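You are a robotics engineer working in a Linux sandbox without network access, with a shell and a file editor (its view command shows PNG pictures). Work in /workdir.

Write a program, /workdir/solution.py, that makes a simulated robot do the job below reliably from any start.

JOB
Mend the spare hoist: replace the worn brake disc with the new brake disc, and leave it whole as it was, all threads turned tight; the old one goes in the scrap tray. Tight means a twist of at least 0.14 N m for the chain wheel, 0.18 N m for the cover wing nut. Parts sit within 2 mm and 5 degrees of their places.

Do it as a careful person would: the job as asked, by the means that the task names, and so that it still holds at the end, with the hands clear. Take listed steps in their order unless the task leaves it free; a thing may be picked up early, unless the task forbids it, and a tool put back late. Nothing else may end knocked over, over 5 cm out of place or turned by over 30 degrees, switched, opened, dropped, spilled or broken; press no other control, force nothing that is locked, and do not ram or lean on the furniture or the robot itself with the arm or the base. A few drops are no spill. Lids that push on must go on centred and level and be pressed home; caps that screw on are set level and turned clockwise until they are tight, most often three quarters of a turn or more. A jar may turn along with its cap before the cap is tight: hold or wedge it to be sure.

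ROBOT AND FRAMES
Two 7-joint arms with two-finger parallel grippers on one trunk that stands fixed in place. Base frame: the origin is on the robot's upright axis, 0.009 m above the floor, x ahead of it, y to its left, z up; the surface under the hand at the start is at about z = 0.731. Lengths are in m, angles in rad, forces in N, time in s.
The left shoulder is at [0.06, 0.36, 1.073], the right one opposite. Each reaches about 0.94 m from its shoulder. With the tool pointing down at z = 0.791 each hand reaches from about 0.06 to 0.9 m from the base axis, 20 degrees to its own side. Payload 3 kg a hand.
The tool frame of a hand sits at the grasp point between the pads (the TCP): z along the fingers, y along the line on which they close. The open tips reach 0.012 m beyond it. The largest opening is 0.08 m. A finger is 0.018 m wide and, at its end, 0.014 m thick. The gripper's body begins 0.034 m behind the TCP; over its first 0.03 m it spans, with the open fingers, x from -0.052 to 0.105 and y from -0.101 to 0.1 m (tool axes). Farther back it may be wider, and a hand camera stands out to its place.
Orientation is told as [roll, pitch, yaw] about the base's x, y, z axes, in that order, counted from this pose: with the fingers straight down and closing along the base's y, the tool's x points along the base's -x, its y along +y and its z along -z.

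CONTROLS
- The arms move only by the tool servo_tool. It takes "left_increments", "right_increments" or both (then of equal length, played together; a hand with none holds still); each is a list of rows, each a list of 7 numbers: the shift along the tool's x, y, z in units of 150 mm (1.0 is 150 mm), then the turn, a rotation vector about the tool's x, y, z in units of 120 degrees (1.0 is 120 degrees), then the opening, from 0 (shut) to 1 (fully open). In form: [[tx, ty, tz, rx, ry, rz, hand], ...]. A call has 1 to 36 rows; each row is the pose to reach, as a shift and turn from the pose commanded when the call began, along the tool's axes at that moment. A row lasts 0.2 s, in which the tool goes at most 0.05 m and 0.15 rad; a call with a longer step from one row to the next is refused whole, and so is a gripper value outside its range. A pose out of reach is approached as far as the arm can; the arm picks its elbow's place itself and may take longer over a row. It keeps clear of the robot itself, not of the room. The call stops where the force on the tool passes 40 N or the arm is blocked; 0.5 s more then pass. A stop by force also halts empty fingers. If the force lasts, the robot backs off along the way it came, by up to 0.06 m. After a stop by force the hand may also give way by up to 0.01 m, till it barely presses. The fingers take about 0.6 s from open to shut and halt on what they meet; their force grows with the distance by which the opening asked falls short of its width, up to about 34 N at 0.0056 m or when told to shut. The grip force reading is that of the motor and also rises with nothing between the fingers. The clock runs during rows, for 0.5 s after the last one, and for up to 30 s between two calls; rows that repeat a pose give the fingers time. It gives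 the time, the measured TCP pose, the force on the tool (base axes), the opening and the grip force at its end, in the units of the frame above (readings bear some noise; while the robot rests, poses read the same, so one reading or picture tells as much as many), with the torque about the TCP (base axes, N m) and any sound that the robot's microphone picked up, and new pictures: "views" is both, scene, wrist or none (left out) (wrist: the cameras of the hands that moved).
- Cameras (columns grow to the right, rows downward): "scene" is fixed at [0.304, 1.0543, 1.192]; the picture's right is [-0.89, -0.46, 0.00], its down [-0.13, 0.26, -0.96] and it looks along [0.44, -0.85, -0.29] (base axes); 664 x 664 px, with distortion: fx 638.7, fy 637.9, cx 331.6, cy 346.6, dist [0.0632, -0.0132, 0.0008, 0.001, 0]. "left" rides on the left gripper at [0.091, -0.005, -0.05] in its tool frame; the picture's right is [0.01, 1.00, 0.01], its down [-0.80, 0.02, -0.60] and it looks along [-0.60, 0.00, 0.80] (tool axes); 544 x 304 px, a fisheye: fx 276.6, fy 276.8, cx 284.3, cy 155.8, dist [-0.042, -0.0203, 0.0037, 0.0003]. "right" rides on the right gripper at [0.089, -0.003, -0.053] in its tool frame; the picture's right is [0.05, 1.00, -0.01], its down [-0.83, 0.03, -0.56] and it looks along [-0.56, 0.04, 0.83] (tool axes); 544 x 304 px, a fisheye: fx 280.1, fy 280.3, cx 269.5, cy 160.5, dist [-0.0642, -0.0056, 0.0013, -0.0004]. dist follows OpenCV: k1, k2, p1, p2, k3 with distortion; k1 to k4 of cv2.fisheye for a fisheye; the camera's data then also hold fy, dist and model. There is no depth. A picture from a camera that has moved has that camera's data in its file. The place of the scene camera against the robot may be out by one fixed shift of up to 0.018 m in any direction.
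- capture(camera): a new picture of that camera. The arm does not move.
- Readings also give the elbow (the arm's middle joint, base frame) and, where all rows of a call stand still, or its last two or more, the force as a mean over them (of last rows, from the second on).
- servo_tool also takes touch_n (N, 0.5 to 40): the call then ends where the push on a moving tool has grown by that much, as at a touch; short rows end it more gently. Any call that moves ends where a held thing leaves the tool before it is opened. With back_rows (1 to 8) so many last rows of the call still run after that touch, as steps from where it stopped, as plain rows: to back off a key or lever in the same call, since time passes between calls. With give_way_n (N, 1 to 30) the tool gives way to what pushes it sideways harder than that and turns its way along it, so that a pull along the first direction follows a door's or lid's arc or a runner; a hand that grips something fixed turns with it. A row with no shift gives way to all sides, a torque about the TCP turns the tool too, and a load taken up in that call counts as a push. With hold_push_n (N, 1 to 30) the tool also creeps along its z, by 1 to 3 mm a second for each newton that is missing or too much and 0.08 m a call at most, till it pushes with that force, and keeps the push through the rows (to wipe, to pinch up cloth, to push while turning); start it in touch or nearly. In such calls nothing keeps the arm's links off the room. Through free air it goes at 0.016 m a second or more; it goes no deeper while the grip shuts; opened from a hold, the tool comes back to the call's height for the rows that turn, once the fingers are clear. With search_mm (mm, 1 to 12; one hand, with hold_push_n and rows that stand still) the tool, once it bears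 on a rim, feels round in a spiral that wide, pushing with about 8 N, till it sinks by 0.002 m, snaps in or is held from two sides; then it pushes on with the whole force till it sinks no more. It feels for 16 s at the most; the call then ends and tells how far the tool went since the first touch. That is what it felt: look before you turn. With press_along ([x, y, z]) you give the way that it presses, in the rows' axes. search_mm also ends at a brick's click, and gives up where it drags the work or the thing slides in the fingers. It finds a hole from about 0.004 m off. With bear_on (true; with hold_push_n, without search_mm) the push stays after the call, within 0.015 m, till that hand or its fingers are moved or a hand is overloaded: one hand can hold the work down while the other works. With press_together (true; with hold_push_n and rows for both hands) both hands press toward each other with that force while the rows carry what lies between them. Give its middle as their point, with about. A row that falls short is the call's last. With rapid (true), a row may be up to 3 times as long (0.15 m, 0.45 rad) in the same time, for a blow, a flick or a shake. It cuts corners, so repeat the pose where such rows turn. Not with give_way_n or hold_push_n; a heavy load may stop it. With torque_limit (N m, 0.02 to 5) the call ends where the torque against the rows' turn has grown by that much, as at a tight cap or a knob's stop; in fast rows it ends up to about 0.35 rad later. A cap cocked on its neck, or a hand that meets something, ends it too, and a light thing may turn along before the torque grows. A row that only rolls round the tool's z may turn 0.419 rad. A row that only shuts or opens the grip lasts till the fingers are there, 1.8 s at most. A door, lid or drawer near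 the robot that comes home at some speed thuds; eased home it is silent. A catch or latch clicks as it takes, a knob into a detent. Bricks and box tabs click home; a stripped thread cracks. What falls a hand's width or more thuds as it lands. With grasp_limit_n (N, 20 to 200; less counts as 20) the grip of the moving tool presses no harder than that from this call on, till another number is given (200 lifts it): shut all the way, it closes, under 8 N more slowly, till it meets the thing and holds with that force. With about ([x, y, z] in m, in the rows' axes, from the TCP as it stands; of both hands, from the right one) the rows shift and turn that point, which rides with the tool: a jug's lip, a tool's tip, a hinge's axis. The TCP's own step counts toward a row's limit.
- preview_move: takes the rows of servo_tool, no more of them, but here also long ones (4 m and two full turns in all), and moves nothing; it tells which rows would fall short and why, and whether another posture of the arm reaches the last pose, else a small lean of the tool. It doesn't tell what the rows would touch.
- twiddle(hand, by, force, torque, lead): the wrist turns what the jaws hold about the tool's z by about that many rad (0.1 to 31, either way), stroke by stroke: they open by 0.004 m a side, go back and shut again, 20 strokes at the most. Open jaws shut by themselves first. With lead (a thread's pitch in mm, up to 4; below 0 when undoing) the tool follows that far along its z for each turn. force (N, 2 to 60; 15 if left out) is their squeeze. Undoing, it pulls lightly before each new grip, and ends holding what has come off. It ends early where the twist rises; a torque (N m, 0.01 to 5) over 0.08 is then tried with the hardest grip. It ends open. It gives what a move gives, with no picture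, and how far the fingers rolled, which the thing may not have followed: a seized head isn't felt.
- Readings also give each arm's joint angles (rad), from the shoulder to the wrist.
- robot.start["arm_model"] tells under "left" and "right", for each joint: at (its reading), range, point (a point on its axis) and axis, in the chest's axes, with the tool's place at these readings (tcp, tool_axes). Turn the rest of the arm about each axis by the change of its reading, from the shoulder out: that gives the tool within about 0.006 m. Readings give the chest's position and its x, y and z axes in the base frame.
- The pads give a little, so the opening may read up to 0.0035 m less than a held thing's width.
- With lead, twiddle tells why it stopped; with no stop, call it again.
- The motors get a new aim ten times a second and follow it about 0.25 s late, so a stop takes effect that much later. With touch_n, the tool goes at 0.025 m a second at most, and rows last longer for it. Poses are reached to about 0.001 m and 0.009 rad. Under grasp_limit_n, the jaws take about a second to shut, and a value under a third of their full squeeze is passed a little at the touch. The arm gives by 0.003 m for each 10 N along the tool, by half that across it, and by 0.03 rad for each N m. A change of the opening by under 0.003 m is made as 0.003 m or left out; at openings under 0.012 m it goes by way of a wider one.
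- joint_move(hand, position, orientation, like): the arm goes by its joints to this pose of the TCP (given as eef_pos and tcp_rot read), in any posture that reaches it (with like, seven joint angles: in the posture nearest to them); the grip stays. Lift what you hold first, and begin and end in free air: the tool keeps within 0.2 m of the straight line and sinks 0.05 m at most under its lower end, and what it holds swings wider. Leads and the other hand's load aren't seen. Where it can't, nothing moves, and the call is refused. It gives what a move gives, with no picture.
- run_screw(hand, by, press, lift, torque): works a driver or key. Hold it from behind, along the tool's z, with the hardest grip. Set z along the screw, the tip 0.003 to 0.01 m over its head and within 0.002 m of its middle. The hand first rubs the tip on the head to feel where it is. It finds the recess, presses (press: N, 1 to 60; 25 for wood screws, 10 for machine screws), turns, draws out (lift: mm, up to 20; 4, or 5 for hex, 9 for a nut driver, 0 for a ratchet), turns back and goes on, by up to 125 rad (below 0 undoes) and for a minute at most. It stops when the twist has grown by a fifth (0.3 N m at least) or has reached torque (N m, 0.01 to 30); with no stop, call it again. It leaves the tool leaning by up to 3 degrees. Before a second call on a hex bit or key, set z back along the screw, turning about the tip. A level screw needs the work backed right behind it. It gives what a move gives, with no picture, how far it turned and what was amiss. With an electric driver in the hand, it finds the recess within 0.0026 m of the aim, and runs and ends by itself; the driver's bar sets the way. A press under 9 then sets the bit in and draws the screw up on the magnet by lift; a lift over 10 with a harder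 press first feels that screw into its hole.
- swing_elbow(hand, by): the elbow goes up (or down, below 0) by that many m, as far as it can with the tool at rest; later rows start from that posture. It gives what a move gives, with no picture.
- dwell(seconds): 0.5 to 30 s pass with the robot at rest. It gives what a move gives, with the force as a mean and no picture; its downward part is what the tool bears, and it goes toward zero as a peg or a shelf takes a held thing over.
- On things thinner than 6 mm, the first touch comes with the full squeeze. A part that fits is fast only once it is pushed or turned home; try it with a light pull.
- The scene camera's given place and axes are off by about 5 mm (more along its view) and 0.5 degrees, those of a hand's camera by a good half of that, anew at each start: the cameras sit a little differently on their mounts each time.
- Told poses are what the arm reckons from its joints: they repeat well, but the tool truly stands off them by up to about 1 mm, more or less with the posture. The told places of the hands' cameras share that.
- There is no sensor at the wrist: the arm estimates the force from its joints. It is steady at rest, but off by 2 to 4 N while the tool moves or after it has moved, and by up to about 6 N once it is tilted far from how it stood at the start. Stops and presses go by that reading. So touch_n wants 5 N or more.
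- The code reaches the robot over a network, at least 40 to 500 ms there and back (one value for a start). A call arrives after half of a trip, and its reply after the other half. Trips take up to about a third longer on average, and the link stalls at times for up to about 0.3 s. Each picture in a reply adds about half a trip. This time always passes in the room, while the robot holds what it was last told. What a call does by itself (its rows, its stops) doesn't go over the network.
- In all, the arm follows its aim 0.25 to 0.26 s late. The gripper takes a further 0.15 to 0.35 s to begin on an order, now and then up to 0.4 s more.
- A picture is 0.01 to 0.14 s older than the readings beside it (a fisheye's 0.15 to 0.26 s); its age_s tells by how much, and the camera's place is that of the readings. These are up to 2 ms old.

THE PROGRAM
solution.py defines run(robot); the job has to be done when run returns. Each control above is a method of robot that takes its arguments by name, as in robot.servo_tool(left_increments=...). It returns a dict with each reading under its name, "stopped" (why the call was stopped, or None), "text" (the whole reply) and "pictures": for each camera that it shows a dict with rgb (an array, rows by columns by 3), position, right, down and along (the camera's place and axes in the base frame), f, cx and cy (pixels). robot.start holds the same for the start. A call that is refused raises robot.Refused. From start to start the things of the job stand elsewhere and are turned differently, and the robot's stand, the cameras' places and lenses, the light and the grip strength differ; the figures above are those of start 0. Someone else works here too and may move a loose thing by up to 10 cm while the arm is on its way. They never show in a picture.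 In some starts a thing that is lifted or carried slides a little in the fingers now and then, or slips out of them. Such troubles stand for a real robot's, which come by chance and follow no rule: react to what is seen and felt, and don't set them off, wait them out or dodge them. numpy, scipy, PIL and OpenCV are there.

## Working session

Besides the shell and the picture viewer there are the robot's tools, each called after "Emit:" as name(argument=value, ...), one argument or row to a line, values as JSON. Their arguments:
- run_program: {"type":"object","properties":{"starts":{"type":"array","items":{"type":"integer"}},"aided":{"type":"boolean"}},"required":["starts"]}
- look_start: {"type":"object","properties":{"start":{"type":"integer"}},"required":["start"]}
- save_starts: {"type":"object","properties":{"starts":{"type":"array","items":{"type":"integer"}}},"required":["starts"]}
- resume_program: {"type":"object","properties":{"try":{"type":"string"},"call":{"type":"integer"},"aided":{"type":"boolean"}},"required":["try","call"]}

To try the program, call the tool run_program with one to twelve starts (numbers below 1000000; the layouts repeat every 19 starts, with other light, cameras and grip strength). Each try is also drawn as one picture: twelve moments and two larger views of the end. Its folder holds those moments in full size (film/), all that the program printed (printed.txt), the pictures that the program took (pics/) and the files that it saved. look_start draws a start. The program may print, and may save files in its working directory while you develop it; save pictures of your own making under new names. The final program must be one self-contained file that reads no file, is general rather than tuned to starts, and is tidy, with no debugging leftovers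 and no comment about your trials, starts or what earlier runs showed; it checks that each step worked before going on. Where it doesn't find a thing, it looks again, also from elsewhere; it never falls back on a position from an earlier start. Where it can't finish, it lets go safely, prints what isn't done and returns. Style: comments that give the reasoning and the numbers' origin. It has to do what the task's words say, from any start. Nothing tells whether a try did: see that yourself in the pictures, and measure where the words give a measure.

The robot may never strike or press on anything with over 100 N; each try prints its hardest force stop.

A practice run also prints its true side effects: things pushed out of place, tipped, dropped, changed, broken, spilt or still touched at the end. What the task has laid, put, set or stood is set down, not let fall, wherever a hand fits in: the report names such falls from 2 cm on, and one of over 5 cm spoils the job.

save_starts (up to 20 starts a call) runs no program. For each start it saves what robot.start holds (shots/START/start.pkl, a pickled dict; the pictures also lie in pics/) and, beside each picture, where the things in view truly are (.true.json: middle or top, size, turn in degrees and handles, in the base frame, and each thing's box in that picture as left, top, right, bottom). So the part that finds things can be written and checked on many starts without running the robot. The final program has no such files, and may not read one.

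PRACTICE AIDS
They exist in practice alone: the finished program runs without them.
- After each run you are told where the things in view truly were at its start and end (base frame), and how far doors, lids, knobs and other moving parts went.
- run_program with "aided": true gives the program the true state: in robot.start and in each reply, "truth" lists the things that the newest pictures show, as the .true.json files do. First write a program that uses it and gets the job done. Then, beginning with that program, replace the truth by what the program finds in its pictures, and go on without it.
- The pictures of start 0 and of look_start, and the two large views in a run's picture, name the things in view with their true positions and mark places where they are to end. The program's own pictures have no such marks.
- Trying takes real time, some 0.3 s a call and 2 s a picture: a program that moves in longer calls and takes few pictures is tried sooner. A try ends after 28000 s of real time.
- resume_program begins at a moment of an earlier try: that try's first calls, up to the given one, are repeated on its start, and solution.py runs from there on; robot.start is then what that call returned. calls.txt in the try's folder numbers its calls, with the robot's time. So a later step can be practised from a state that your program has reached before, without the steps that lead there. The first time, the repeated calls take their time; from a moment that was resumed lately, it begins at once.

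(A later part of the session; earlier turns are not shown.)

```bash
cd /workdir && ls && wc -l src/* && cat dev/mk.sh && cat src/a_head.py src/b_vision.py src/c_kinds.py
```

```text
__pycache__
dev
log.txt
old
pics
runs
shots
solution.py
src
start0
truth.py
   39 src/a_head.py
  180 src/b_vision.py
   65 src/c_kinds.py
  168 src/d_arm.py
  259 src/e_bench.py
  255 src/f_job.py
  966 total
#!/bin/bash
cd /workdir; cat src/[a-z]_*.py "$@" > solution.py; python3 -m py_compile solution.py && wc -l solution.py
"""Replace the worn brake disc of the spare hoist.

As on the leaflet, the two wing nuts, the cover, the shaft cap and the chain
wheel come off and are stood on the table; the worn disc goes into the scrap
tray, the new one takes its seat, and the rest goes back in reverse order.

Things are found by matching their edges in the hand cameras' pictures. Every
grip is checked by its width, every seat by touch, every thread by its twist.
"""

from dataclasses import dataclass, replace

import cv2
import numpy as np
from scipy.optimize import least_squares
from scipy.spatial import ConvexHull
from scipy.spatial.transform import Rotation

UP = np.array([0.0, 0.0, 1.0])


class Trouble(Exception):
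    """A step did not work."""


def about_z(angle):
    return Rotation.from_euler("z", angle).as_matrix()


def nearest(angle, target, period=2 * np.pi):
    """The angle, give or take whole periods, that lies closest to `target`."""
    return target + (angle - target + period / 2) % period - period / 2


def apart(a, b):
    """The distance between points as seen from above."""
    return np.linalg.norm(a[..., :2] - b[..., :2], axis=-1)


# --------------------------------------------------------------------------
# Shapes and pictures
# --------------------------------------------------------------------------

def circle(radius, x=0.0, sides=48):
    angles = np.arange(sides) * 2 * np.pi / sides
    return np.stack([x + radius * np.cos(angles), radius * np.sin(angles)], 1)


def grid_about(centre, span, step):
    """A level square of points, rows by columns by 3."""
    marks = step * np.arange(-round(span / step), round(span / step) + 1)
    return centre + np.dstack([*np.meshgrid(marks, marks), np.zeros((len(marks),) * 2)])


class Prism:
    """The convex hull of a flat outline, drawn out from `low` to `high` along the third axis."""

    def __init__(self, outline, low, high, axes=np.eye(3)):
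        outline = outline[ConvexHull(outline).vertices]
        n = len(outline)
        lower, upper = (np.c_[outline, np.full(n, z)] @ axes.T for z in (low, high))
        following = np.roll(np.arange(n), -1)
        walls = np.cross(lower[following] - lower, axes[:, 2])
        walls /= np.linalg.norm(walls, axis=1, keepdims=True)
        self.normals = np.vstack([walls, -axes[:, 2], axes[:, 2]])
        self.offsets = np.r_[(walls * lower).sum(1), -low, high]
        self.starts = np.vstack([lower, upper, lower[following]])
        self.ends = np.vstack([lower[following], upper[following], upper[following]])
        self.faces = np.c_[np.tile(np.arange(n), 3), np.r_[[n] * n, [n + 1] * n, following]]

    def edges(self, eye, spacing):
        """Points and directions along the outline and the sharp creases seen from `eye`."""
        facing = (self.normals @ eye > self.offsets)[self.faces]
        sharp = (self.normals[self.faces[:, 0]] * self.normals[self.faces[:, 1]]).sum(1) < 0.5
        drawn = (facing[:, 0] != facing[:, 1]) | (facing[:, 0] & sharp)
        starts, runs = self.starts[drawn], (self.ends - self.starts)[drawn]
        lengths = np.linalg.norm(runs, axis=1)
        reached = np.r_[0, np.cumsum(lengths)]
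        marks = np.arange(spacing / 2, reached[-1], spacing)
        which = np.searchsorted(reached, marks) - 1
        tangents = runs[which] / lengths[which, None]
        return starts[which] + tangents * (marks - reached[which])[:, None], tangents

    def hides(self, points, eye):
        """Whether the sight lines from these points to `eye` pass through the prism."""
        outside = points @ self.normals.T - self.offsets + 2e-4  # So that it does not hide its own skin.
        rate = (eye - points) @ self.normals.T + 1e-12
        crossing = -outside / rate
        enter = np.where(rate < 0, crossing, 0).max(-1)
        leave = np.where(rate > 0, crossing, 1).min(-1)
        return np.maximum(enter, 0) < leave


class View:
    """One picture of a hand camera, with the maps that the finders work on."""

    def __init__(self, picture, mount):
        self.picture = picture
        self.remount(mount)
        rgb = cv2.GaussianBlur(picture["rgb"].astype(np.float32), (0, 0), 0.8)
        # Logarithms make a contrast count the same in sun and in shade; the
        # offset keeps the grain of the darkest pixels from counting as one.
        self.log = np.log(rgb + 10.0)
        across, down = (cv2.Sobel(self.log, cv2.CV_32F, i, 1 - i, scale=1 / 8) for i in (1, 0))
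        self.slopes = np.dstack([(a * b).mean(2) for a, b in ((across, across), (across, down), (down, down))])

    def remount(self, mount):
        """Correct the told camera pose by a shift and a turn in the camera's own axes."""
        told = np.array([self.picture[k] for k in ("right", "down", "along")]).T
        self.eye = np.array(self.picture["position"]) + told @ mount[:3]
        self.axes = told @ Rotation.from_rotvec(mount[3:]).as_matrix()

    def project(self, points):
        """Pixels of base-frame points; what lies outside the lens's field lands off the picture."""
        x, y, z = np.moveaxis((points - self.eye) @ self.axes, -1, 0)
        lens = self.picture
        radius = np.hypot(x, y) + 1e-9
        angle = np.arctan2(radius, z)
        gain = angle * np.polyval([*lens["dist"][::-1], 1], angle ** 2) / radius
        pixels = np.stack([lens["cx"] + lens["f"] * x * gain, lens["cy"] + lens["fy"] * y * gain], -1)
        pixels[angle > 1.0] = -100.0  # The fisheyes' pictures turn black beyond this angle.
        return pixels

    @staticmethod
    def sample(image, pixels):
        """Values of a map at a two-dimensional array of pixels; zero off the picture."""
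        chunks = np.array_split(pixels.astype(np.float32), len(pixels) // 30000 + 1)  # OpenCV's limit on rows.
        return np.vstack([cv2.remap(image, chunk, None, cv2.INTER_LINEAR) for chunk in chunks])

    def tinted(self, points, hue):
        """Where these points show a colour. The table fills most of a picture, so the median is the colour cast."""
        strength = self.log @ np.float32(hue)
        return self.sample(strength - np.median(strength[:, 60:-60]), self.project(points)) > 1

    def edges(self, shape, place, turn, scale):
        """A shape's visible edges, some 3 pixels apart: points in its own frame, their pixels and normals."""
        eye = (self.eye - place) @ turn / scale
        spacing = 3 * np.linalg.norm(eye) / self.picture["f"]
        points, tangents = map(np.vstack, zip(*(prism.edges(eye, spacing) for prism in shape)))
        seen = ~np.any([prism.hides(points, eye) for prism in shape], 0)
        pixels, ahead = (self.project(place + scale * p[seen] @ turn.T) for p in (points, points + 1e-4 * tangents))
        runs = (ahead - pixels) / (np.linalg.norm(ahead - pixels, axis=1, keepdims=True) + 1e-12)
        return points[seen], pixels, runs[:, ::-1] * [1, -1]

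    def steepness(self, pixels, normals):
        """How fast the colour changes at these pixels: along the normals, and at right angles to them."""
        xx, xy, yy = np.moveaxis(self.sample(self.slopes, pixels), -1, 0)
        x, y = normals.T
        across = xx * x * x + 2 * xy * x * y + yy * y * y
        return np.sqrt(np.maximum([across, xx + yy - across], 0))

    def merits(self, shape, places, turn, scale):
        """For neighbouring places of a shape: near 1 if all its edges show, about 0 on plain ground.

        Only the direction in which they show worst counts, as a shadow's straight edge bears out just one.
        """
        points, _, normals = (a[::len(a) // 100 + 1] for a in self.edges(shape, places.mean(0), turn, scale))
        across, along = self.steepness(self.project(places[:, None] + scale * points @ turn.T), normals)
        shown = (across - along) / (across + along + 0.03)  # 0.03 is about twice the grain.
        shares = (normals @ circle(1, sides=8)[:4].T) ** 2
        return (shown @ shares / np.maximum(shares.sum(0), len(points) / 3)).min(1)

    def nearest_edges(self, pixels, normals, reach):
        """The steepest point within `reach` pixels along each normal, and whether it is an edge."""
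        offsets = np.arange(-reach, reach + 0.5)
        across, along = self.steepness(pixels + offsets[:, None, None] * normals, normals)
        best, each = across[1:-1].argmax(0) + 1, np.arange(len(pixels))
        before, peak, after = (across[best + k, each] for k in (-1, 0, 1))
        found = (peak > np.maximum(before, after)) & (peak > 2 * along[best, each] + 0.01)
        summit = offsets[best] + (after - before) / np.maximum(4 * peak - 2 * before - 2 * after, 1e-6)
        return pixels + summit[:, None] * normals, found


def match(views, kind, scale, places):
    """The merit, place and yaw at which the views show a kind of part best."""
    places = np.reshape(places, (-1, 3))
    best = (0.0, places[0], 0.0)
    if kind.hue:
        spots = scale * np.c_[circle(0.37 * kind.width, sides=8), np.full(8, kind.height)]  # On its top face.
        places = places[np.max([view.tinted(places[:, None] + spots, kind.hue).mean(1) for view in views], 0) > 0.6]
    cells = places // 0.06 @ [1, 100, 10000]  # Within a cell, the part shows the camera much the same side.
    for cell in np.unique(cells):
        near = places[cells == cell]
        for yaw in np.arange(0, kind.period, 0.13):
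            merits = np.mean([view.merits(kind.shape, near, about_z(yaw), scale) for view in views], 0)
            if merits.max() > best[0]:
                best = merits.max(), near[merits.argmax()], yaw
    return best


def fit(views, kind, guess, slack):
    """Draw a kind of part onto the edges in the views, to a fraction of a pixel.

    `guess` is [x, y, z, yaw, scale], followed by the camera's mount if that is
    to be found too; `slack` tells how far each of these is likely to be off.
    """
    def misses(change, marks):
        state = guess + change * slack
        result = [change]
        for view, (points, targets, normals) in zip(views, marks):
            if len(state) > 5:
                view.remount(state[5:])
            pixels = view.project(state[:3] + state[4] * points @ about_z(state[3]).T)
            miss = ((pixels - targets) * normals).sum(1)
            result.append(np.sign(miss) * np.sqrt(np.log1p(4 * miss ** 2)) / 2)  # A stray edge counts little.
        return np.concatenate(result)

    def marks_in(view, state, reach):
        points, pixels, normals = view.edges(kind.shape, state[:3], about_z(state[3]), state[4])
        targets, found = view.nearest_edges(pixels, normals, reach)
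        return points[found], targets[found], normals[found]

    best = np.zeros(len(guess))
    for pixels_off in (6, 5, 4, 4, 3, 3, 2, 2):
        best = least_squares(misses, best, max_nfev=20,
                             args=([marks_in(view, guess + best * slack, pixels_off) for view in views],)).x
    return guess + best * slack


# --------------------------------------------------------------------------
# The hoist's parts
# --------------------------------------------------------------------------

@dataclass
class Kind:
    """A part's build, in metres at scale 1, as measured on a hoist whose cover is 0.15 m long."""

    name: str
    shape: list  # Prisms, from the middle of its foot.
    height: float
    seat: float  # The foot's height in the whole hoist, counted from the top of the cover's dome.
    width: float  # Between the pads.
    tips: float = 0.0  # How high over the foot the fingertips end.
    play: float = 0.014  # How much wider the fingers open. Any more would rub the dome at the nuts.
    feel: float = 0.0  # The opening at which the fingertips come down on its top.
    lean: float = 0.0  # Of the hand that takes it.
    squeeze: float = 200  # The grip's limit in N; 200 is none.
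    period: float = 0.1  # It looks the same after this turn; a small step stands for a round part.
    across: float = 0.0  # The hand's yaw against the part's.
    hue: tuple = ()
    merit: float = 0.28  # The least that counts as seen; bare table and shadows stay under 0.2.
    room: float = 0.09  # What it needs to itself on the table.
    pitch: float = 0.0
    pull: float = 0.0065  # The arm gives 3 mm for 10 N, so aiming this much higher is a pull of 20 N.
    hop: float = 0.004  # How far the open fingers rise to roll back over it.


# Weights on the logarithms of red, green and blue. Their sum is about 2 on things of that colour and 0 on the table.
REDDISH, GREEN, BLUE = (3.6, -3.6, 0), (-6, 12, -6), (-2, 0, 2)

STUD = 0.0635  # From the shaft to either stud.
TABLE = -0.161  # From the top of the dome.
REST = 0.017  # The height of the new disc's wooden rest.
TRAY_RIM, TRAY_FLOOR = 0.028, 0.004

UPRIGHT = Rotation.from_euler("x", 90, degrees=True).as_matrix()
WING = np.array([(6, 1), (13, 6), (17.2, 13), (16.5, 17), (13, 18.8), (10, 17), (6, 9)]) / 1000

# A nut is held by its hub, with the wings standing out between the fingers.
NUT = Kind("wing nut",
           [Prism(circle(0.008), 0, 0.01), Prism(circle(0.004), 0.0099, 0.01),
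            Prism(WING, -0.0018, 0.0018, UPRIGHT), Prism(WING * [-1, 1], -0.0018, 0.0018, UPRIGHT)],
           height=0.0188, seat=-0.0272, width=0.0154, tips=0.003, feel=0.016, period=np.pi, merit=0.2,
           pitch=0.00125, pull=0.0035, hop=0.02)
# The dome's wall is thin enough for a pad to dig in, so it is held gently and where its top backs it.
COVER = Kind("cover",
             [Prism(np.vstack([circle(0.0525), circle(0.0115, STUD), circle(0.0115, -STUD)]), 0.0147, 0.0167),
              Prism(circle(0.0522), 0, 0.0157), Prism(circle(0.025), 0.0157, 0.0435)],
             height=0.0435, seat=-0.0435, width=0.049, tips=0.031, squeeze=20, period=np.pi, across=np.pi / 2,
             hue=REDDISH, room=0.14)
CAP = Kind("shaft cap", [Prism(circle(0.0115), 0, 0.0145)],
           height=0.0145, seat=-0.0195, width=0.022, tips=0.002, hue=BLUE)
WHEEL = Kind("chain wheel",
             [Prism(circle(0.046), 0.0195, 0.0225), Prism(circle(0.046), 0.004, 0.007),
              Prism(circle(0.0187), 0.022, 0.0343), Prism(circle(0.007), 0.0342, 0.0343)],
             height=0.0343, seat=-0.054, width=0.036, tips=0.025, feel=0.022, room=0.11, pitch=0.006)
# The shaft stands higher over the disc than the fingers are long, so discs are
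# taken with the hand leaning; then the lower corners of the pads do the pinching.
WORN_DISC = Kind("worn disc", [Prism(circle(0.027), 0, 0.006), Prism(circle(0.0128), 0.0059, 0.006)],
                 height=0.006, seat=-0.06, width=0.0527, play=0.007, feel=0.037, lean=np.radians(33), room=0.12)
NEW_DISC = replace(WORN_DISC, name="new disc", hue=GREEN)
PINCH = np.array([-0.007, 0.0, 0.012])  # Where a disc's foot then is, in the tool's axes.
```

```bash
cd /workdir && cat src/d_arm.py src/e_bench.py
```

```text
# --------------------------------------------------------------------------
# The arms
# --------------------------------------------------------------------------

DOWN = np.diag([-1.0, 1.0, -1.0])  # The tool's axes with the fingers straight down.
WIDE_OPEN = 0.08
ROW_UNITS = np.r_[[0.15] * 3, [np.radians(120)] * 3, WIDE_OPEN]
TIP = 0.0128  # How far the shut fingertips reach beyond the TCP.
WRIST = 0.2  # How far the wrist lies behind the TCP.
REACH = 0.78  # How far from its shoulder, seen from above, the wrist gets with ease.


def attitude(yaw, lean):
    """The tool's axes, turned by `yaw` and leaning so that the camera's side rises."""
    return about_z(yaw) @ DOWN @ Rotation.from_euler("y", lean).as_matrix()


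def to_wrist(yaw, lean):
    return -WRIST * attitude(yaw, lean)[:, 2]


class Arm:
    """One arm. A pose is [x, y, z, yaw, lean, opening], with the yaw not wrapped.

    Rows count from the commanded pose, which the robot does not tell, and the
    measured one is up to 0.5 mm off it by friction. So the commanded pose is
    kept here by reckoning (`aim`) and only drawn toward the readings.
    """

    def __init__(self, robot, side):
        self.robot, self.side = robot, side
        self.sign = 1 if side == "left" else -1
        self.shoulder = np.array([0.06, 0.36 * self.sign])
        self.middle_yaw = -1.2 * self.sign  # Over the hoist, the last joint is then in the middle of its range.
        self.read(robot.start)
        closing, fingers = self.axes[:, 1], self.axes[:, 2]
        yaw = nearest(np.arctan2(-closing[0], closing[1]), self.middle_yaw)
        self.aim = np.r_[self.position, yaw, np.arctan2(self.axes[2, 0], -fingers[2]), min(self.width, WIDE_OPEN)]
        self.aim_axes = self.axes
        self.plan = []
        self.idle_twists = []  # The twist readings in free air, whose mean is their bias.
        self.mount = np.zeros(6)  # How its camera sits off the told pose.
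        self.dome = None  # The top of the hoist by its own reckoning, which is a millimetre off the other's.

    def read(self, reply):
        self.reply = reply
        self.position, turn, self.force, self.torque, self.width = (
            np.array(reply[f"{self.side}_{name}"])
            for name in ("eef_pos", "tcp_rot", "force", "ft_torque", "grip_width"))
        self.axes = Rotation.from_euler("xyz", turn).as_matrix() @ DOWN

    @property
    def yaw(self):
        return nearest(np.arctan2(-self.axes[0, 1], self.axes[1, 1]), self.aim[3])

    def within_reach(self, at, yaw, lean):
        """This place of the TCP, drawn toward the shoulder if need be."""
        out = (at + to_wrist(yaw, lean))[:2] - self.shoulder
        return at - np.r_[out, 0] * max(0, 1 - REACH / np.linalg.norm(out))

    def then(self, at=None, z=None, yaw=None, lean=None, opening=None, step=0.04, turn=0.14, rest=0):
        """Add a leg to the plan, in rows of at most `step` and `turn`, and `rest` still rows.

        It is the wrist that goes straight, so all of a leg is within reach if its ends are.
        """
        start = self.plan[-1] if self.plan else self.aim
        goal = start.copy()
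        if at is not None:
            goal[:len(at)] = at
        for index, value in enumerate((z, yaw, lean, opening), 2):
            if value is not None:
                goal[index] = value
        change = goal - start
        swing = WRIST * abs(change[3]) * max(start[4], goal[4])
        rows = int(np.ceil(max((np.linalg.norm(change[:3]) + swing) / step, np.hypot(*change[3:5]) / turn, 1)))
        for share in np.minimum(np.arange(1, rows + rest + 1) / rows, 1):
            pose = np.r_[start[:5] + share * change[:5], goal[5]]
            pose[:3] += (1 - share) * to_wrist(*start[3:5]) + share * to_wrist(*goal[3:5]) - to_wrist(*pose[3:5])
            self.plan.append(pose)
        return self

    def play(self, **options):
        """Carry out the plan; False if it was stopped."""
        plan, self.plan = np.array(self.plan), []
        while len(plan):
            poses, plan = plan[:36], plan[36:]
            try:
                self.read(self.robot.servo_tool(**{f"{self.side}_increments": self.rows(poses)}, **options))
            except self.robot.Refused as refusal:
                raise Trouble(f"a move was refused: {refusal}") from refusal
            if self.reply["stopped"]:
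                self.take_stop(poses)
                return False
            self.aim, self.aim_axes = poses[-1].copy(), attitude(*poses[-1, 3:5])
        return True

    def rows(self, poses):
        rows, turn = [], np.zeros(3)
        for pose in poses:
            last, turn = turn, Rotation.from_matrix(self.aim_axes.T @ attitude(*pose[3:5])).as_rotvec()
            if turn @ last < -1:  # Past half a turn the rotation vector flips; carry it on instead.
                turn *= 1 - 2 * np.pi / np.linalg.norm(turn)
            shift = self.aim_axes.T @ (pose - self.aim)[:3]
            rows.append((np.r_[shift, turn, pose[5]] / ROW_UNITS).tolist())
        return rows

    def take_stop(self, poses):
        """After a stop the robot aims at where the tool got to: on the rows' line after a touch, else as measured."""
        moving = np.ptp(np.vstack([self.aim, poses])[:, :4], axis=0) > 1e-5
        misses = [np.linalg.norm(pose[:3] - self.position) + 0.1 * np.linalg.norm(attitude(*pose[3:5]) - self.axes)
                  for pose in poses]
        self.aim = poses[np.argmin(misses)].copy()
        self.aim[:4] = np.where(moving, np.r_[self.position, self.yaw], self.aim[:4])
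        self.aim_axes = attitude(*self.aim[3:5])
        if "row's line" not in self.reply["stopped"]:
            self.trim(1.0)
        if "left the tool" in self.reply["stopped"]:
            raise Trouble(f"it slipped out of the {self.side} hand")

    def trim(self, share):
        """Draw the reckoned aim toward the measured pose."""
        self.aim[:3] += share * (self.position - self.aim[:3])
        miss = Rotation.from_matrix(self.aim_axes.T @ self.axes).as_rotvec()
        self.aim_axes = self.aim_axes @ Rotation.from_rotvec(share * miss).as_matrix()

    def go(self, **options):
        """Carry out a plan that ends in free air, and see to it that the tool gets there."""
        goal = self.plan[-1]
        for _ in range(4):
            if not self.then(goal, rest=1).play(**options):
                raise Trouble(f"the {self.side} hand met something on its way")
            arrived = (np.linalg.norm(self.position - goal[:3]) < 0.0015
                       and np.abs(self.axes - attitude(*goal[3:5])).max() < 0.02)
            self.trim(0.4 if arrived else 0.9)
            if arrived:
                self.idle_twists.append(self.torque[2])
                return
        raise Trouble(f"the {self.side} hand cannot reach {goal[:3].round(3)}")

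    def creep(self):
        """Like `go`, but slowly, and stopped by a light touch."""
        self.go(touch_n=12)

    def touch(self, lowest):
        """Feel downward; the TCP's height at the touch.

        The force estimate is noisy, so a stop only counts once it repeats.
        """
        last = np.inf
        while not self.then(z=lowest - 0.004, step=0.002).play(touch_n=5.5):  # The arm gives 4 mm for that force.
            if last - self.position[2] < 0.0007:
                return self.position[2]
            last = self.position[2]
        raise Trouble(f"the {self.side} hand felt nothing beneath it")

    def open_to(self, opening):
        """Set the fingers and wait for them: the gripper may begin most of a second late."""
        for _ in range(3):
            self.then(opening=opening).play()
            if abs(self.width - opening) < 0.003:
                break
        return self

    def look(self):
        self.then(rest=3).play()  # The picture is up to 0.26 s older than the pose that comes with it.
        return View(self.robot.capture(camera=self.side)["pictures"][self.side], self.mount)


# --------------------------------------------------------------------------
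# The bench: moving about and finding things
# --------------------------------------------------------------------------

# Points on the hand, in the tool's axes: its wide body, the plug on one side, the camera on the other.
HAND = np.array([(x, y, z) for x in (-0.03, 0.03) for y in np.linspace(-0.1, 0.1, 11) for z in (-0.034, -0.1)]
                + [(x, y, -0.05) for x in (-0.052, 0.105) for y in (-0.025, 0.025)])
# The hoist from above as circles (x along the studs, y, radius): its body, its two posts, its hook.
FOOTPRINT = np.array([(0, 0, 0.06), (STUD, 0, 0.015), (-STUD, 0, 0.015), (0, 0.095, 0.03)])
# Poses over the dome (x, y, z, yaw, lean; mirrored for the right arm). Seeing the cover
# from all round tells an error in the camera's mount apart from the cover's own place.
SURVEY = [(-0.02, 0, 0.13, 0, 0), (0, 0, 0.07, 1.3, 0), (0, 0.06, 0.06, 0, 0), (0, -0.06, 0.06, 0, 0),
          (0, 0, 0.07, -1.57, 0), (0, 0, 0.05, -3.14, 0.2), (-0.04, 0, 0.06, -3.14, 0.57)]
VANTAGES = np.array([(0, 0, 0), (-0.2, 0, 0), (0, 0.25, 0), (0, -0.25, 0)])  # Where to look for what is missing.


class Part:
    """One part: its kind, the arm that handles it, its seat, and where its foot is now."""

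    def __init__(self, kind, arm, scale, yaw=0.0, aside=np.zeros(3)):
        self.kind, self.arm, self.scale = kind, arm, scale
        self.seat = arm.dome + scale * (aside + kind.seat * UP)
        self.place, self.yaw = self.seat.copy(), yaw
        self.width = kind.width * scale
        self.opening = self.width + kind.play
        self.spot = None  # Where it waits on the table.
        self.entry = 0.0  # How far above its seat its thread lets go.
        self.hold = None  # While it is held: the hand's yaw against its own.
        self.in_doubt = False  # Whether something went wrong since it was last seen.

    @property
    def on_axis(self):
        return apart(self.place, self.seat) < 0.004

    def tcp(self, foot, yaw, lean):
        """Where the TCP is when it holds the part with its foot at `foot`."""
        if self.kind.lean:
            return foot - attitude(yaw, lean) @ PINCH
        return foot + (self.kind.tips * self.scale + TIP) * UP


class Bench:
    """The arms, and what is known of the things before them."""

    def __init__(self, robot):
        self.arms = Arm(robot, "left"), Arm(robot, "right")
        self.busy = set(self.arms)
        self.table = 0.731  # As told, until the hoist is found.
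        self.travel_height = 1.05
        self.scale, self.stud_yaw = 1.0, 0.0
        self.dome = self.tray = None
        self.parts = []

    # ---- Moving about

    def nearer_arm(self, place):
        return min(self.arms, key=lambda arm: apart(place, arm.shoulder))

    def retire(self, arm):
        """Take an arm back to its own side."""
        arm.then(z=max(arm.aim[2], self.travel_height)).then([0.38, 0.48 * arm.sign, 1.1], yaw=0, lean=0).go()
        self.busy.discard(arm)

    def travel(self, arm, at, yaw, lean=0.0, opening=None):
        """Go up, across above the hoist, and gently down to `at`; or straight there if it is hardly aside."""
        for other in self.busy - {arm}:
            self.retire(other)
        self.busy.add(arm)
        if apart(arm.aim, at) + 0.1 * np.abs(arm.aim[3:5] - [yaw, lean]).sum() > 0.015:
            arm.then(z=max(arm.aim[2], self.travel_height))
            arm.then(at, z=max(at[2], self.travel_height), yaw=yaw, lean=lean, opening=opening).go()
        arm.then(at, yaw=yaw, lean=lean, opening=opening).creep()

    def clear_yaw(self, arm, at, lean, wish, period):
        """The yaw, whole periods from `wish` and near it, that keeps the hand off the hoist and within reach."""
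        def cost(yaw):
            points = (at - arm.dome + HAND @ attitude(yaw, lean).T) @ about_z(self.stud_yaw) / self.scale
            gap = np.maximum((apart(points[:, None], FOOTPRINT) - FOOTPRINT[:, 2]).min(1), points[:, 2] + 0.015).min()
            short = apart(at, arm.within_reach(at, yaw, lean))
            return 200 * (max(0.015 - gap, 0) + short) + abs(nearest(yaw, wish) - wish)

        # The last joint turns 2.86 rad either way from 45 degrees inward of the arm's own direction.
        middle = np.arctan2(*(at[:2] - arm.shoulder)[::-1]) - arm.sign * np.pi / 4
        yaws = wish + period * np.arange(-64, 65)
        return min(yaws[abs(yaws - middle) < 2.86], key=cost)

    def grip_yaw(self, part):
        """The hand's yaw for taking a part. A leaning hand leans toward the robot, and between the studs."""
        arm, kind = part.arm, part.kind
        if kind.lean:
            wish = nearest(self.stud_yaw + np.pi / 2, -np.pi * arm.sign, np.pi)
        else:
            wish = nearest(part.yaw + kind.across, arm.middle_yaw, kind.period)
        if part.on_axis:
            return wish
        return self.clear_yaw(arm, part.tcp(part.place, wish, kind.lean), kind.lean, wish, kind.period)

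    def allot_spots(self, parts, taken):
        """Give each part a place on the bare table between the hoist and the robot, well apart from all else."""
        for part in parts:
            offsets = np.mgrid[-0.29:-0.185:0.01, -0.3:0.305:0.01].reshape(2, -1).T
            spots = self.dome[:2] + offsets
            crowding = np.maximum(apart(spots, part.arm.shoulder) + 0.1 - REACH, 0)  # It may get moved by 0.1 m.
            for place, room in taken:
                crowding += np.maximum(max(part.kind.room, room) - apart(spots, place), 0)
            part.spot = np.r_[spots[np.argmin(20 * crowding + np.linalg.norm(offsets, axis=1))], self.table]
            taken = taken + [(part.spot, part.kind.room)]

    # ---- Finding things

    def overview(self):
        """Find the hoist, the tray and the new disc roughly, from high up; the disc's place."""
        for x, y in (0.58, 0.2), (0.5, 0.3), (0.62, 0.14):
            views = []
            for arm in sorted(self.arms, key=lambda arm: abs(arm.aim[1])):
                arm.then([x, y * arm.sign, 1.12], yaw=0, lean=0.22, opening=0).go()  # Shut fingers hide least.
                views.append(arm.look())
            foot = self.table - TABLE + COVER.seat
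            places = [grid_about([0.68, 0, foot + rise], 0.3, 0.003) for rise in np.arange(-0.02, 0.035, 0.01)]
            merit, place, yaw = match(views, COVER, 1.0, places)
            if merit < 0.15:
                continue
            self.dome, self.stud_yaw = place + COVER.height * UP, nearest(yaw, -np.pi / 2, np.pi)
            self.table = self.dome[2] + TABLE
            places = [grid_about([0.68, 0, self.table + REST + rise], 0.5, 0.003) for rise in (-0.01, 0.01)]
            merit, disc, _ = max((match([view], NEW_DISC, 1.0, places) for view in views), key=lambda found: found[0])
            trays = [(apart(tray, view.eye), tray) for view in views for tray in self.trays_in(view, self.dome, 0.55)]
            if trays and merit > NEW_DISC.merit:
                self.tray = min(trays, key=lambda found: found[0])[1]
                return disc
        raise Trouble("the hoist, the new disc or the scrap tray is not to be seen")

    def view_hoist(self, arm):
        views = []
        for x, y, z, yaw, lean in SURVEY:
            at = arm.within_reach(self.dome + [x, y, z], yaw * arm.sign, lean)
            self.travel(arm, at, yaw * arm.sign, lean, WIDE_OPEN)
            views.append(arm.look())
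        return views

    def measure_hoist(self, arm, views):
        """Find the cover in one arm's views, and with it that arm's camera mount; the cover's yaw and scale."""
        (merit, place, yaw), scale = max(
            ((match(views, COVER, scale, grid_about(self.dome + scale * COVER.seat * UP, 0.018, 0.0015)), scale)
             for scale in (0.94, 0.97, 1.0, 1.03, 1.06)), key=lambda found: found[0][0])
        if merit < 0.15:
            raise Trouble("the hoist's cover is not to be made out")
        state = np.r_[place, nearest(yaw, self.stud_yaw, np.pi), scale, arm.mount]
        for _ in range(2):
            state[2] = self.dome[2] + state[4] * COVER.seat
            state = fit(views, COVER, state, [0.01, 0.01, 0.0005, 0.1, 0.04] + [0.003] * 3 + [0.006] * 3)
        arm.dome, arm.mount = np.r_[state[:2], self.dome[2]], state[5:]
        return state[3:5]

    def find_nut(self, side, views):
        """The wing nut on one stud, with the way its wings point and how far it sits short of tight."""
        stud = side * STUD * about_z(self.stud_yaw)[:, 0]
        nut = Part(NUT, self.nearer_arm(self.dome + stud), self.scale, aside=stud)
        merit, place, yaw = match(views[nut.arm], NUT, self.scale, [nut.seat + 0.001 * k * UP for k in range(5)])
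        if merit < 0.12:
            raise Trouble("a wing nut is not to be seen on its stud")
        state = fit(views[nut.arm], NUT, np.r_[place, yaw, self.scale], [0.001, 0.001, 0.002, 0.2, 0])
        nut.seat[:2], nut.place, nut.yaw = state[:2], state[:3], state[3]
        return nut

    def survey(self):
        """Find everything and list the parts in the order in which they come off, then the new disc."""
        disc = self.overview()
        self.travel_height = self.dome[2] + 0.06
        main = self.nearer_arm(self.dome)
        views = {arm: self.view_hoist(arm) for arm in sorted(self.arms, key=lambda arm: arm is main)}
        self.travel(main, self.dome + (TIP + 0.03) * UP, main.middle_yaw, opening=0)
        self.dome[2] = main.touch(self.dome[2] + TIP - 0.02) - TIP
        self.stud_yaw, self.scale = np.mean([self.measure_hoist(arm, views[arm]) for arm in self.arms], 0)
        self.dome, self.travel_height = main.dome, self.dome[2] + 0.06
        self.table = self.dome[2] + TABLE * self.scale
        nuts = [self.find_nut(side, views) for side in (-1, 1)]
        cover, cap, wheel = (Part(kind, main, self.scale, self.stud_yaw) for kind in (COVER, CAP, WHEEL))
        worn = Part(WORN_DISC, self.nearer_arm(self.tray), self.scale)
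        new = Part(NEW_DISC, self.nearer_arm(disc), self.scale)
        new.place = np.r_[disc[:2], self.table + REST]
        self.parts = [*nuts, cover, cap, wheel, worn, new]
        self.allot_spots([wheel, cap, *nuts, cover, new, worn], [(new.place, 0.17), (self.tray, 0.17)])

    def trays_in(self, view, about, span):
        """The middles of the red rectangles of a tray's size (0.13 by 0.105 m) in a view."""
        step = 0.002
        grid = grid_about(np.r_[about[:2], self.table + TRAY_RIM], span, step)
        red = view.tinted(grid, REDDISH)
        # The hoist and its cover are much the same colour.
        for top in [self.dome] + [part.place + COVER.height * UP for part in self.parts if part.kind is COVER]:
            red &= ~Prism(circle(0.085, sides=12), TABLE, 0).hides(grid - top, view.eye - top)
        trays = []
        for outline in cv2.findContours(red.astype(np.uint8), cv2.RETR_EXTERNAL, cv2.CHAIN_APPROX_SIMPLE)[0]:
            middle, sides, _ = cv2.minAreaRect(outline)
            if (np.abs(step * np.sort(sides) - [0.105, 0.13]).max() < 0.025
                    and cv2.contourArea(outline) > 0.75 * np.prod(sides)):
                trays.append(np.r_[grid[0, 0, :2] + step * np.array(middle), self.table + TRAY_FLOOR])
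        return trays

    def locate_tray(self, arm):
        """See where the tray is now. The camera looks straight down, and ahead of what the hand holds."""
        yaw, lean = -np.pi * arm.sign, WORN_DISC.lean
        for shift in [VANTAGES[0], *VANTAGES / 2]:
            at = np.r_[self.tray[:2] + [-0.07, 0], self.travel_height] + shift
            self.travel(arm, arm.within_reach(at, yaw, lean), yaw, lean)
            view = arm.look()
            for tray in self.trays_in(view, self.tray, 0.25):
                moved, self.tray = apart(tray, self.tray), tray
                if moved < 0.025:
                    return view
        raise Trouble("the scrap tray is not to be seen")

    def look_closely(self, part):
        """Look at a part from the posture in which it will be taken; whether it is about where it was thought."""
        arm, kind = part.arm, part.kind
        for _ in range(3):
            yaw = self.grip_yaw(part)
            at = part.tcp(part.place, yaw, kind.lean) + 0.06 * UP
            self.travel(arm, arm.within_reach(at, yaw, kind.lean), yaw, kind.lean, WIDE_OPEN)
            views = [arm.look()]
            merit, place, yaw = match(views, kind, self.scale, grid_about(part.place, 0.025, 0.001))
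            if merit < kind.merit:
                return False
            state = fit(views, kind, np.r_[place, yaw, self.scale], [0.002, 0.002, 0, 0.1, 0])
            moved = apart(state, part.place)
            part.place, part.yaw = state[:3], nearest(state[3], part.yaw, kind.period)
            if moved < 0.01:
                return True
        return False

    def resting_places(self, part, about):
        """Where a lost part may have come to rest, short of where another of its kind is."""
        levels = [0, TRAY_FLOOR, REST] if part.kind.lean else [0]
        places = [grid_about(np.r_[about[:2], self.table + level], 0.16, 0.002).reshape(-1, 3) for level in levels]
        places = np.vstack(places + [part.seat + rise * UP for rise in np.arange(0, 0.02, 0.001)])
        for other in self.parts:
            if other is not part and other.kind.shape is part.kind.shape:
                places = places[apart(places, other.place) > 0.012]
        return places

    def locate(self, part):
        """Find a part: where it was left, or else by looking round from above."""
        arm, last = part.arm, part.place
        for shift in VANTAGES:
            if self.look_closely(part):
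                part.in_doubt = False
                return
            about, views = last + shift, []
            for aside in (-0.06, 0.06):  # The hand stays this side of the hoist, as the tall leaflet stands behind it.
                at = np.r_[min(about[0], self.dome[0]) - 0.03, about[1] + aside, self.travel_height + 0.02]
                self.travel(arm, arm.within_reach(at, 0, 0.25), 0, 0.25, WIDE_OPEN)
                views.append(arm.look())
            _, part.place, yaw = match(views, part.kind, self.scale, self.resting_places(part, about))
            part.yaw = nearest(yaw, part.yaw, part.kind.period)
        part.place = last
        raise Trouble("it is not to be seen")
```

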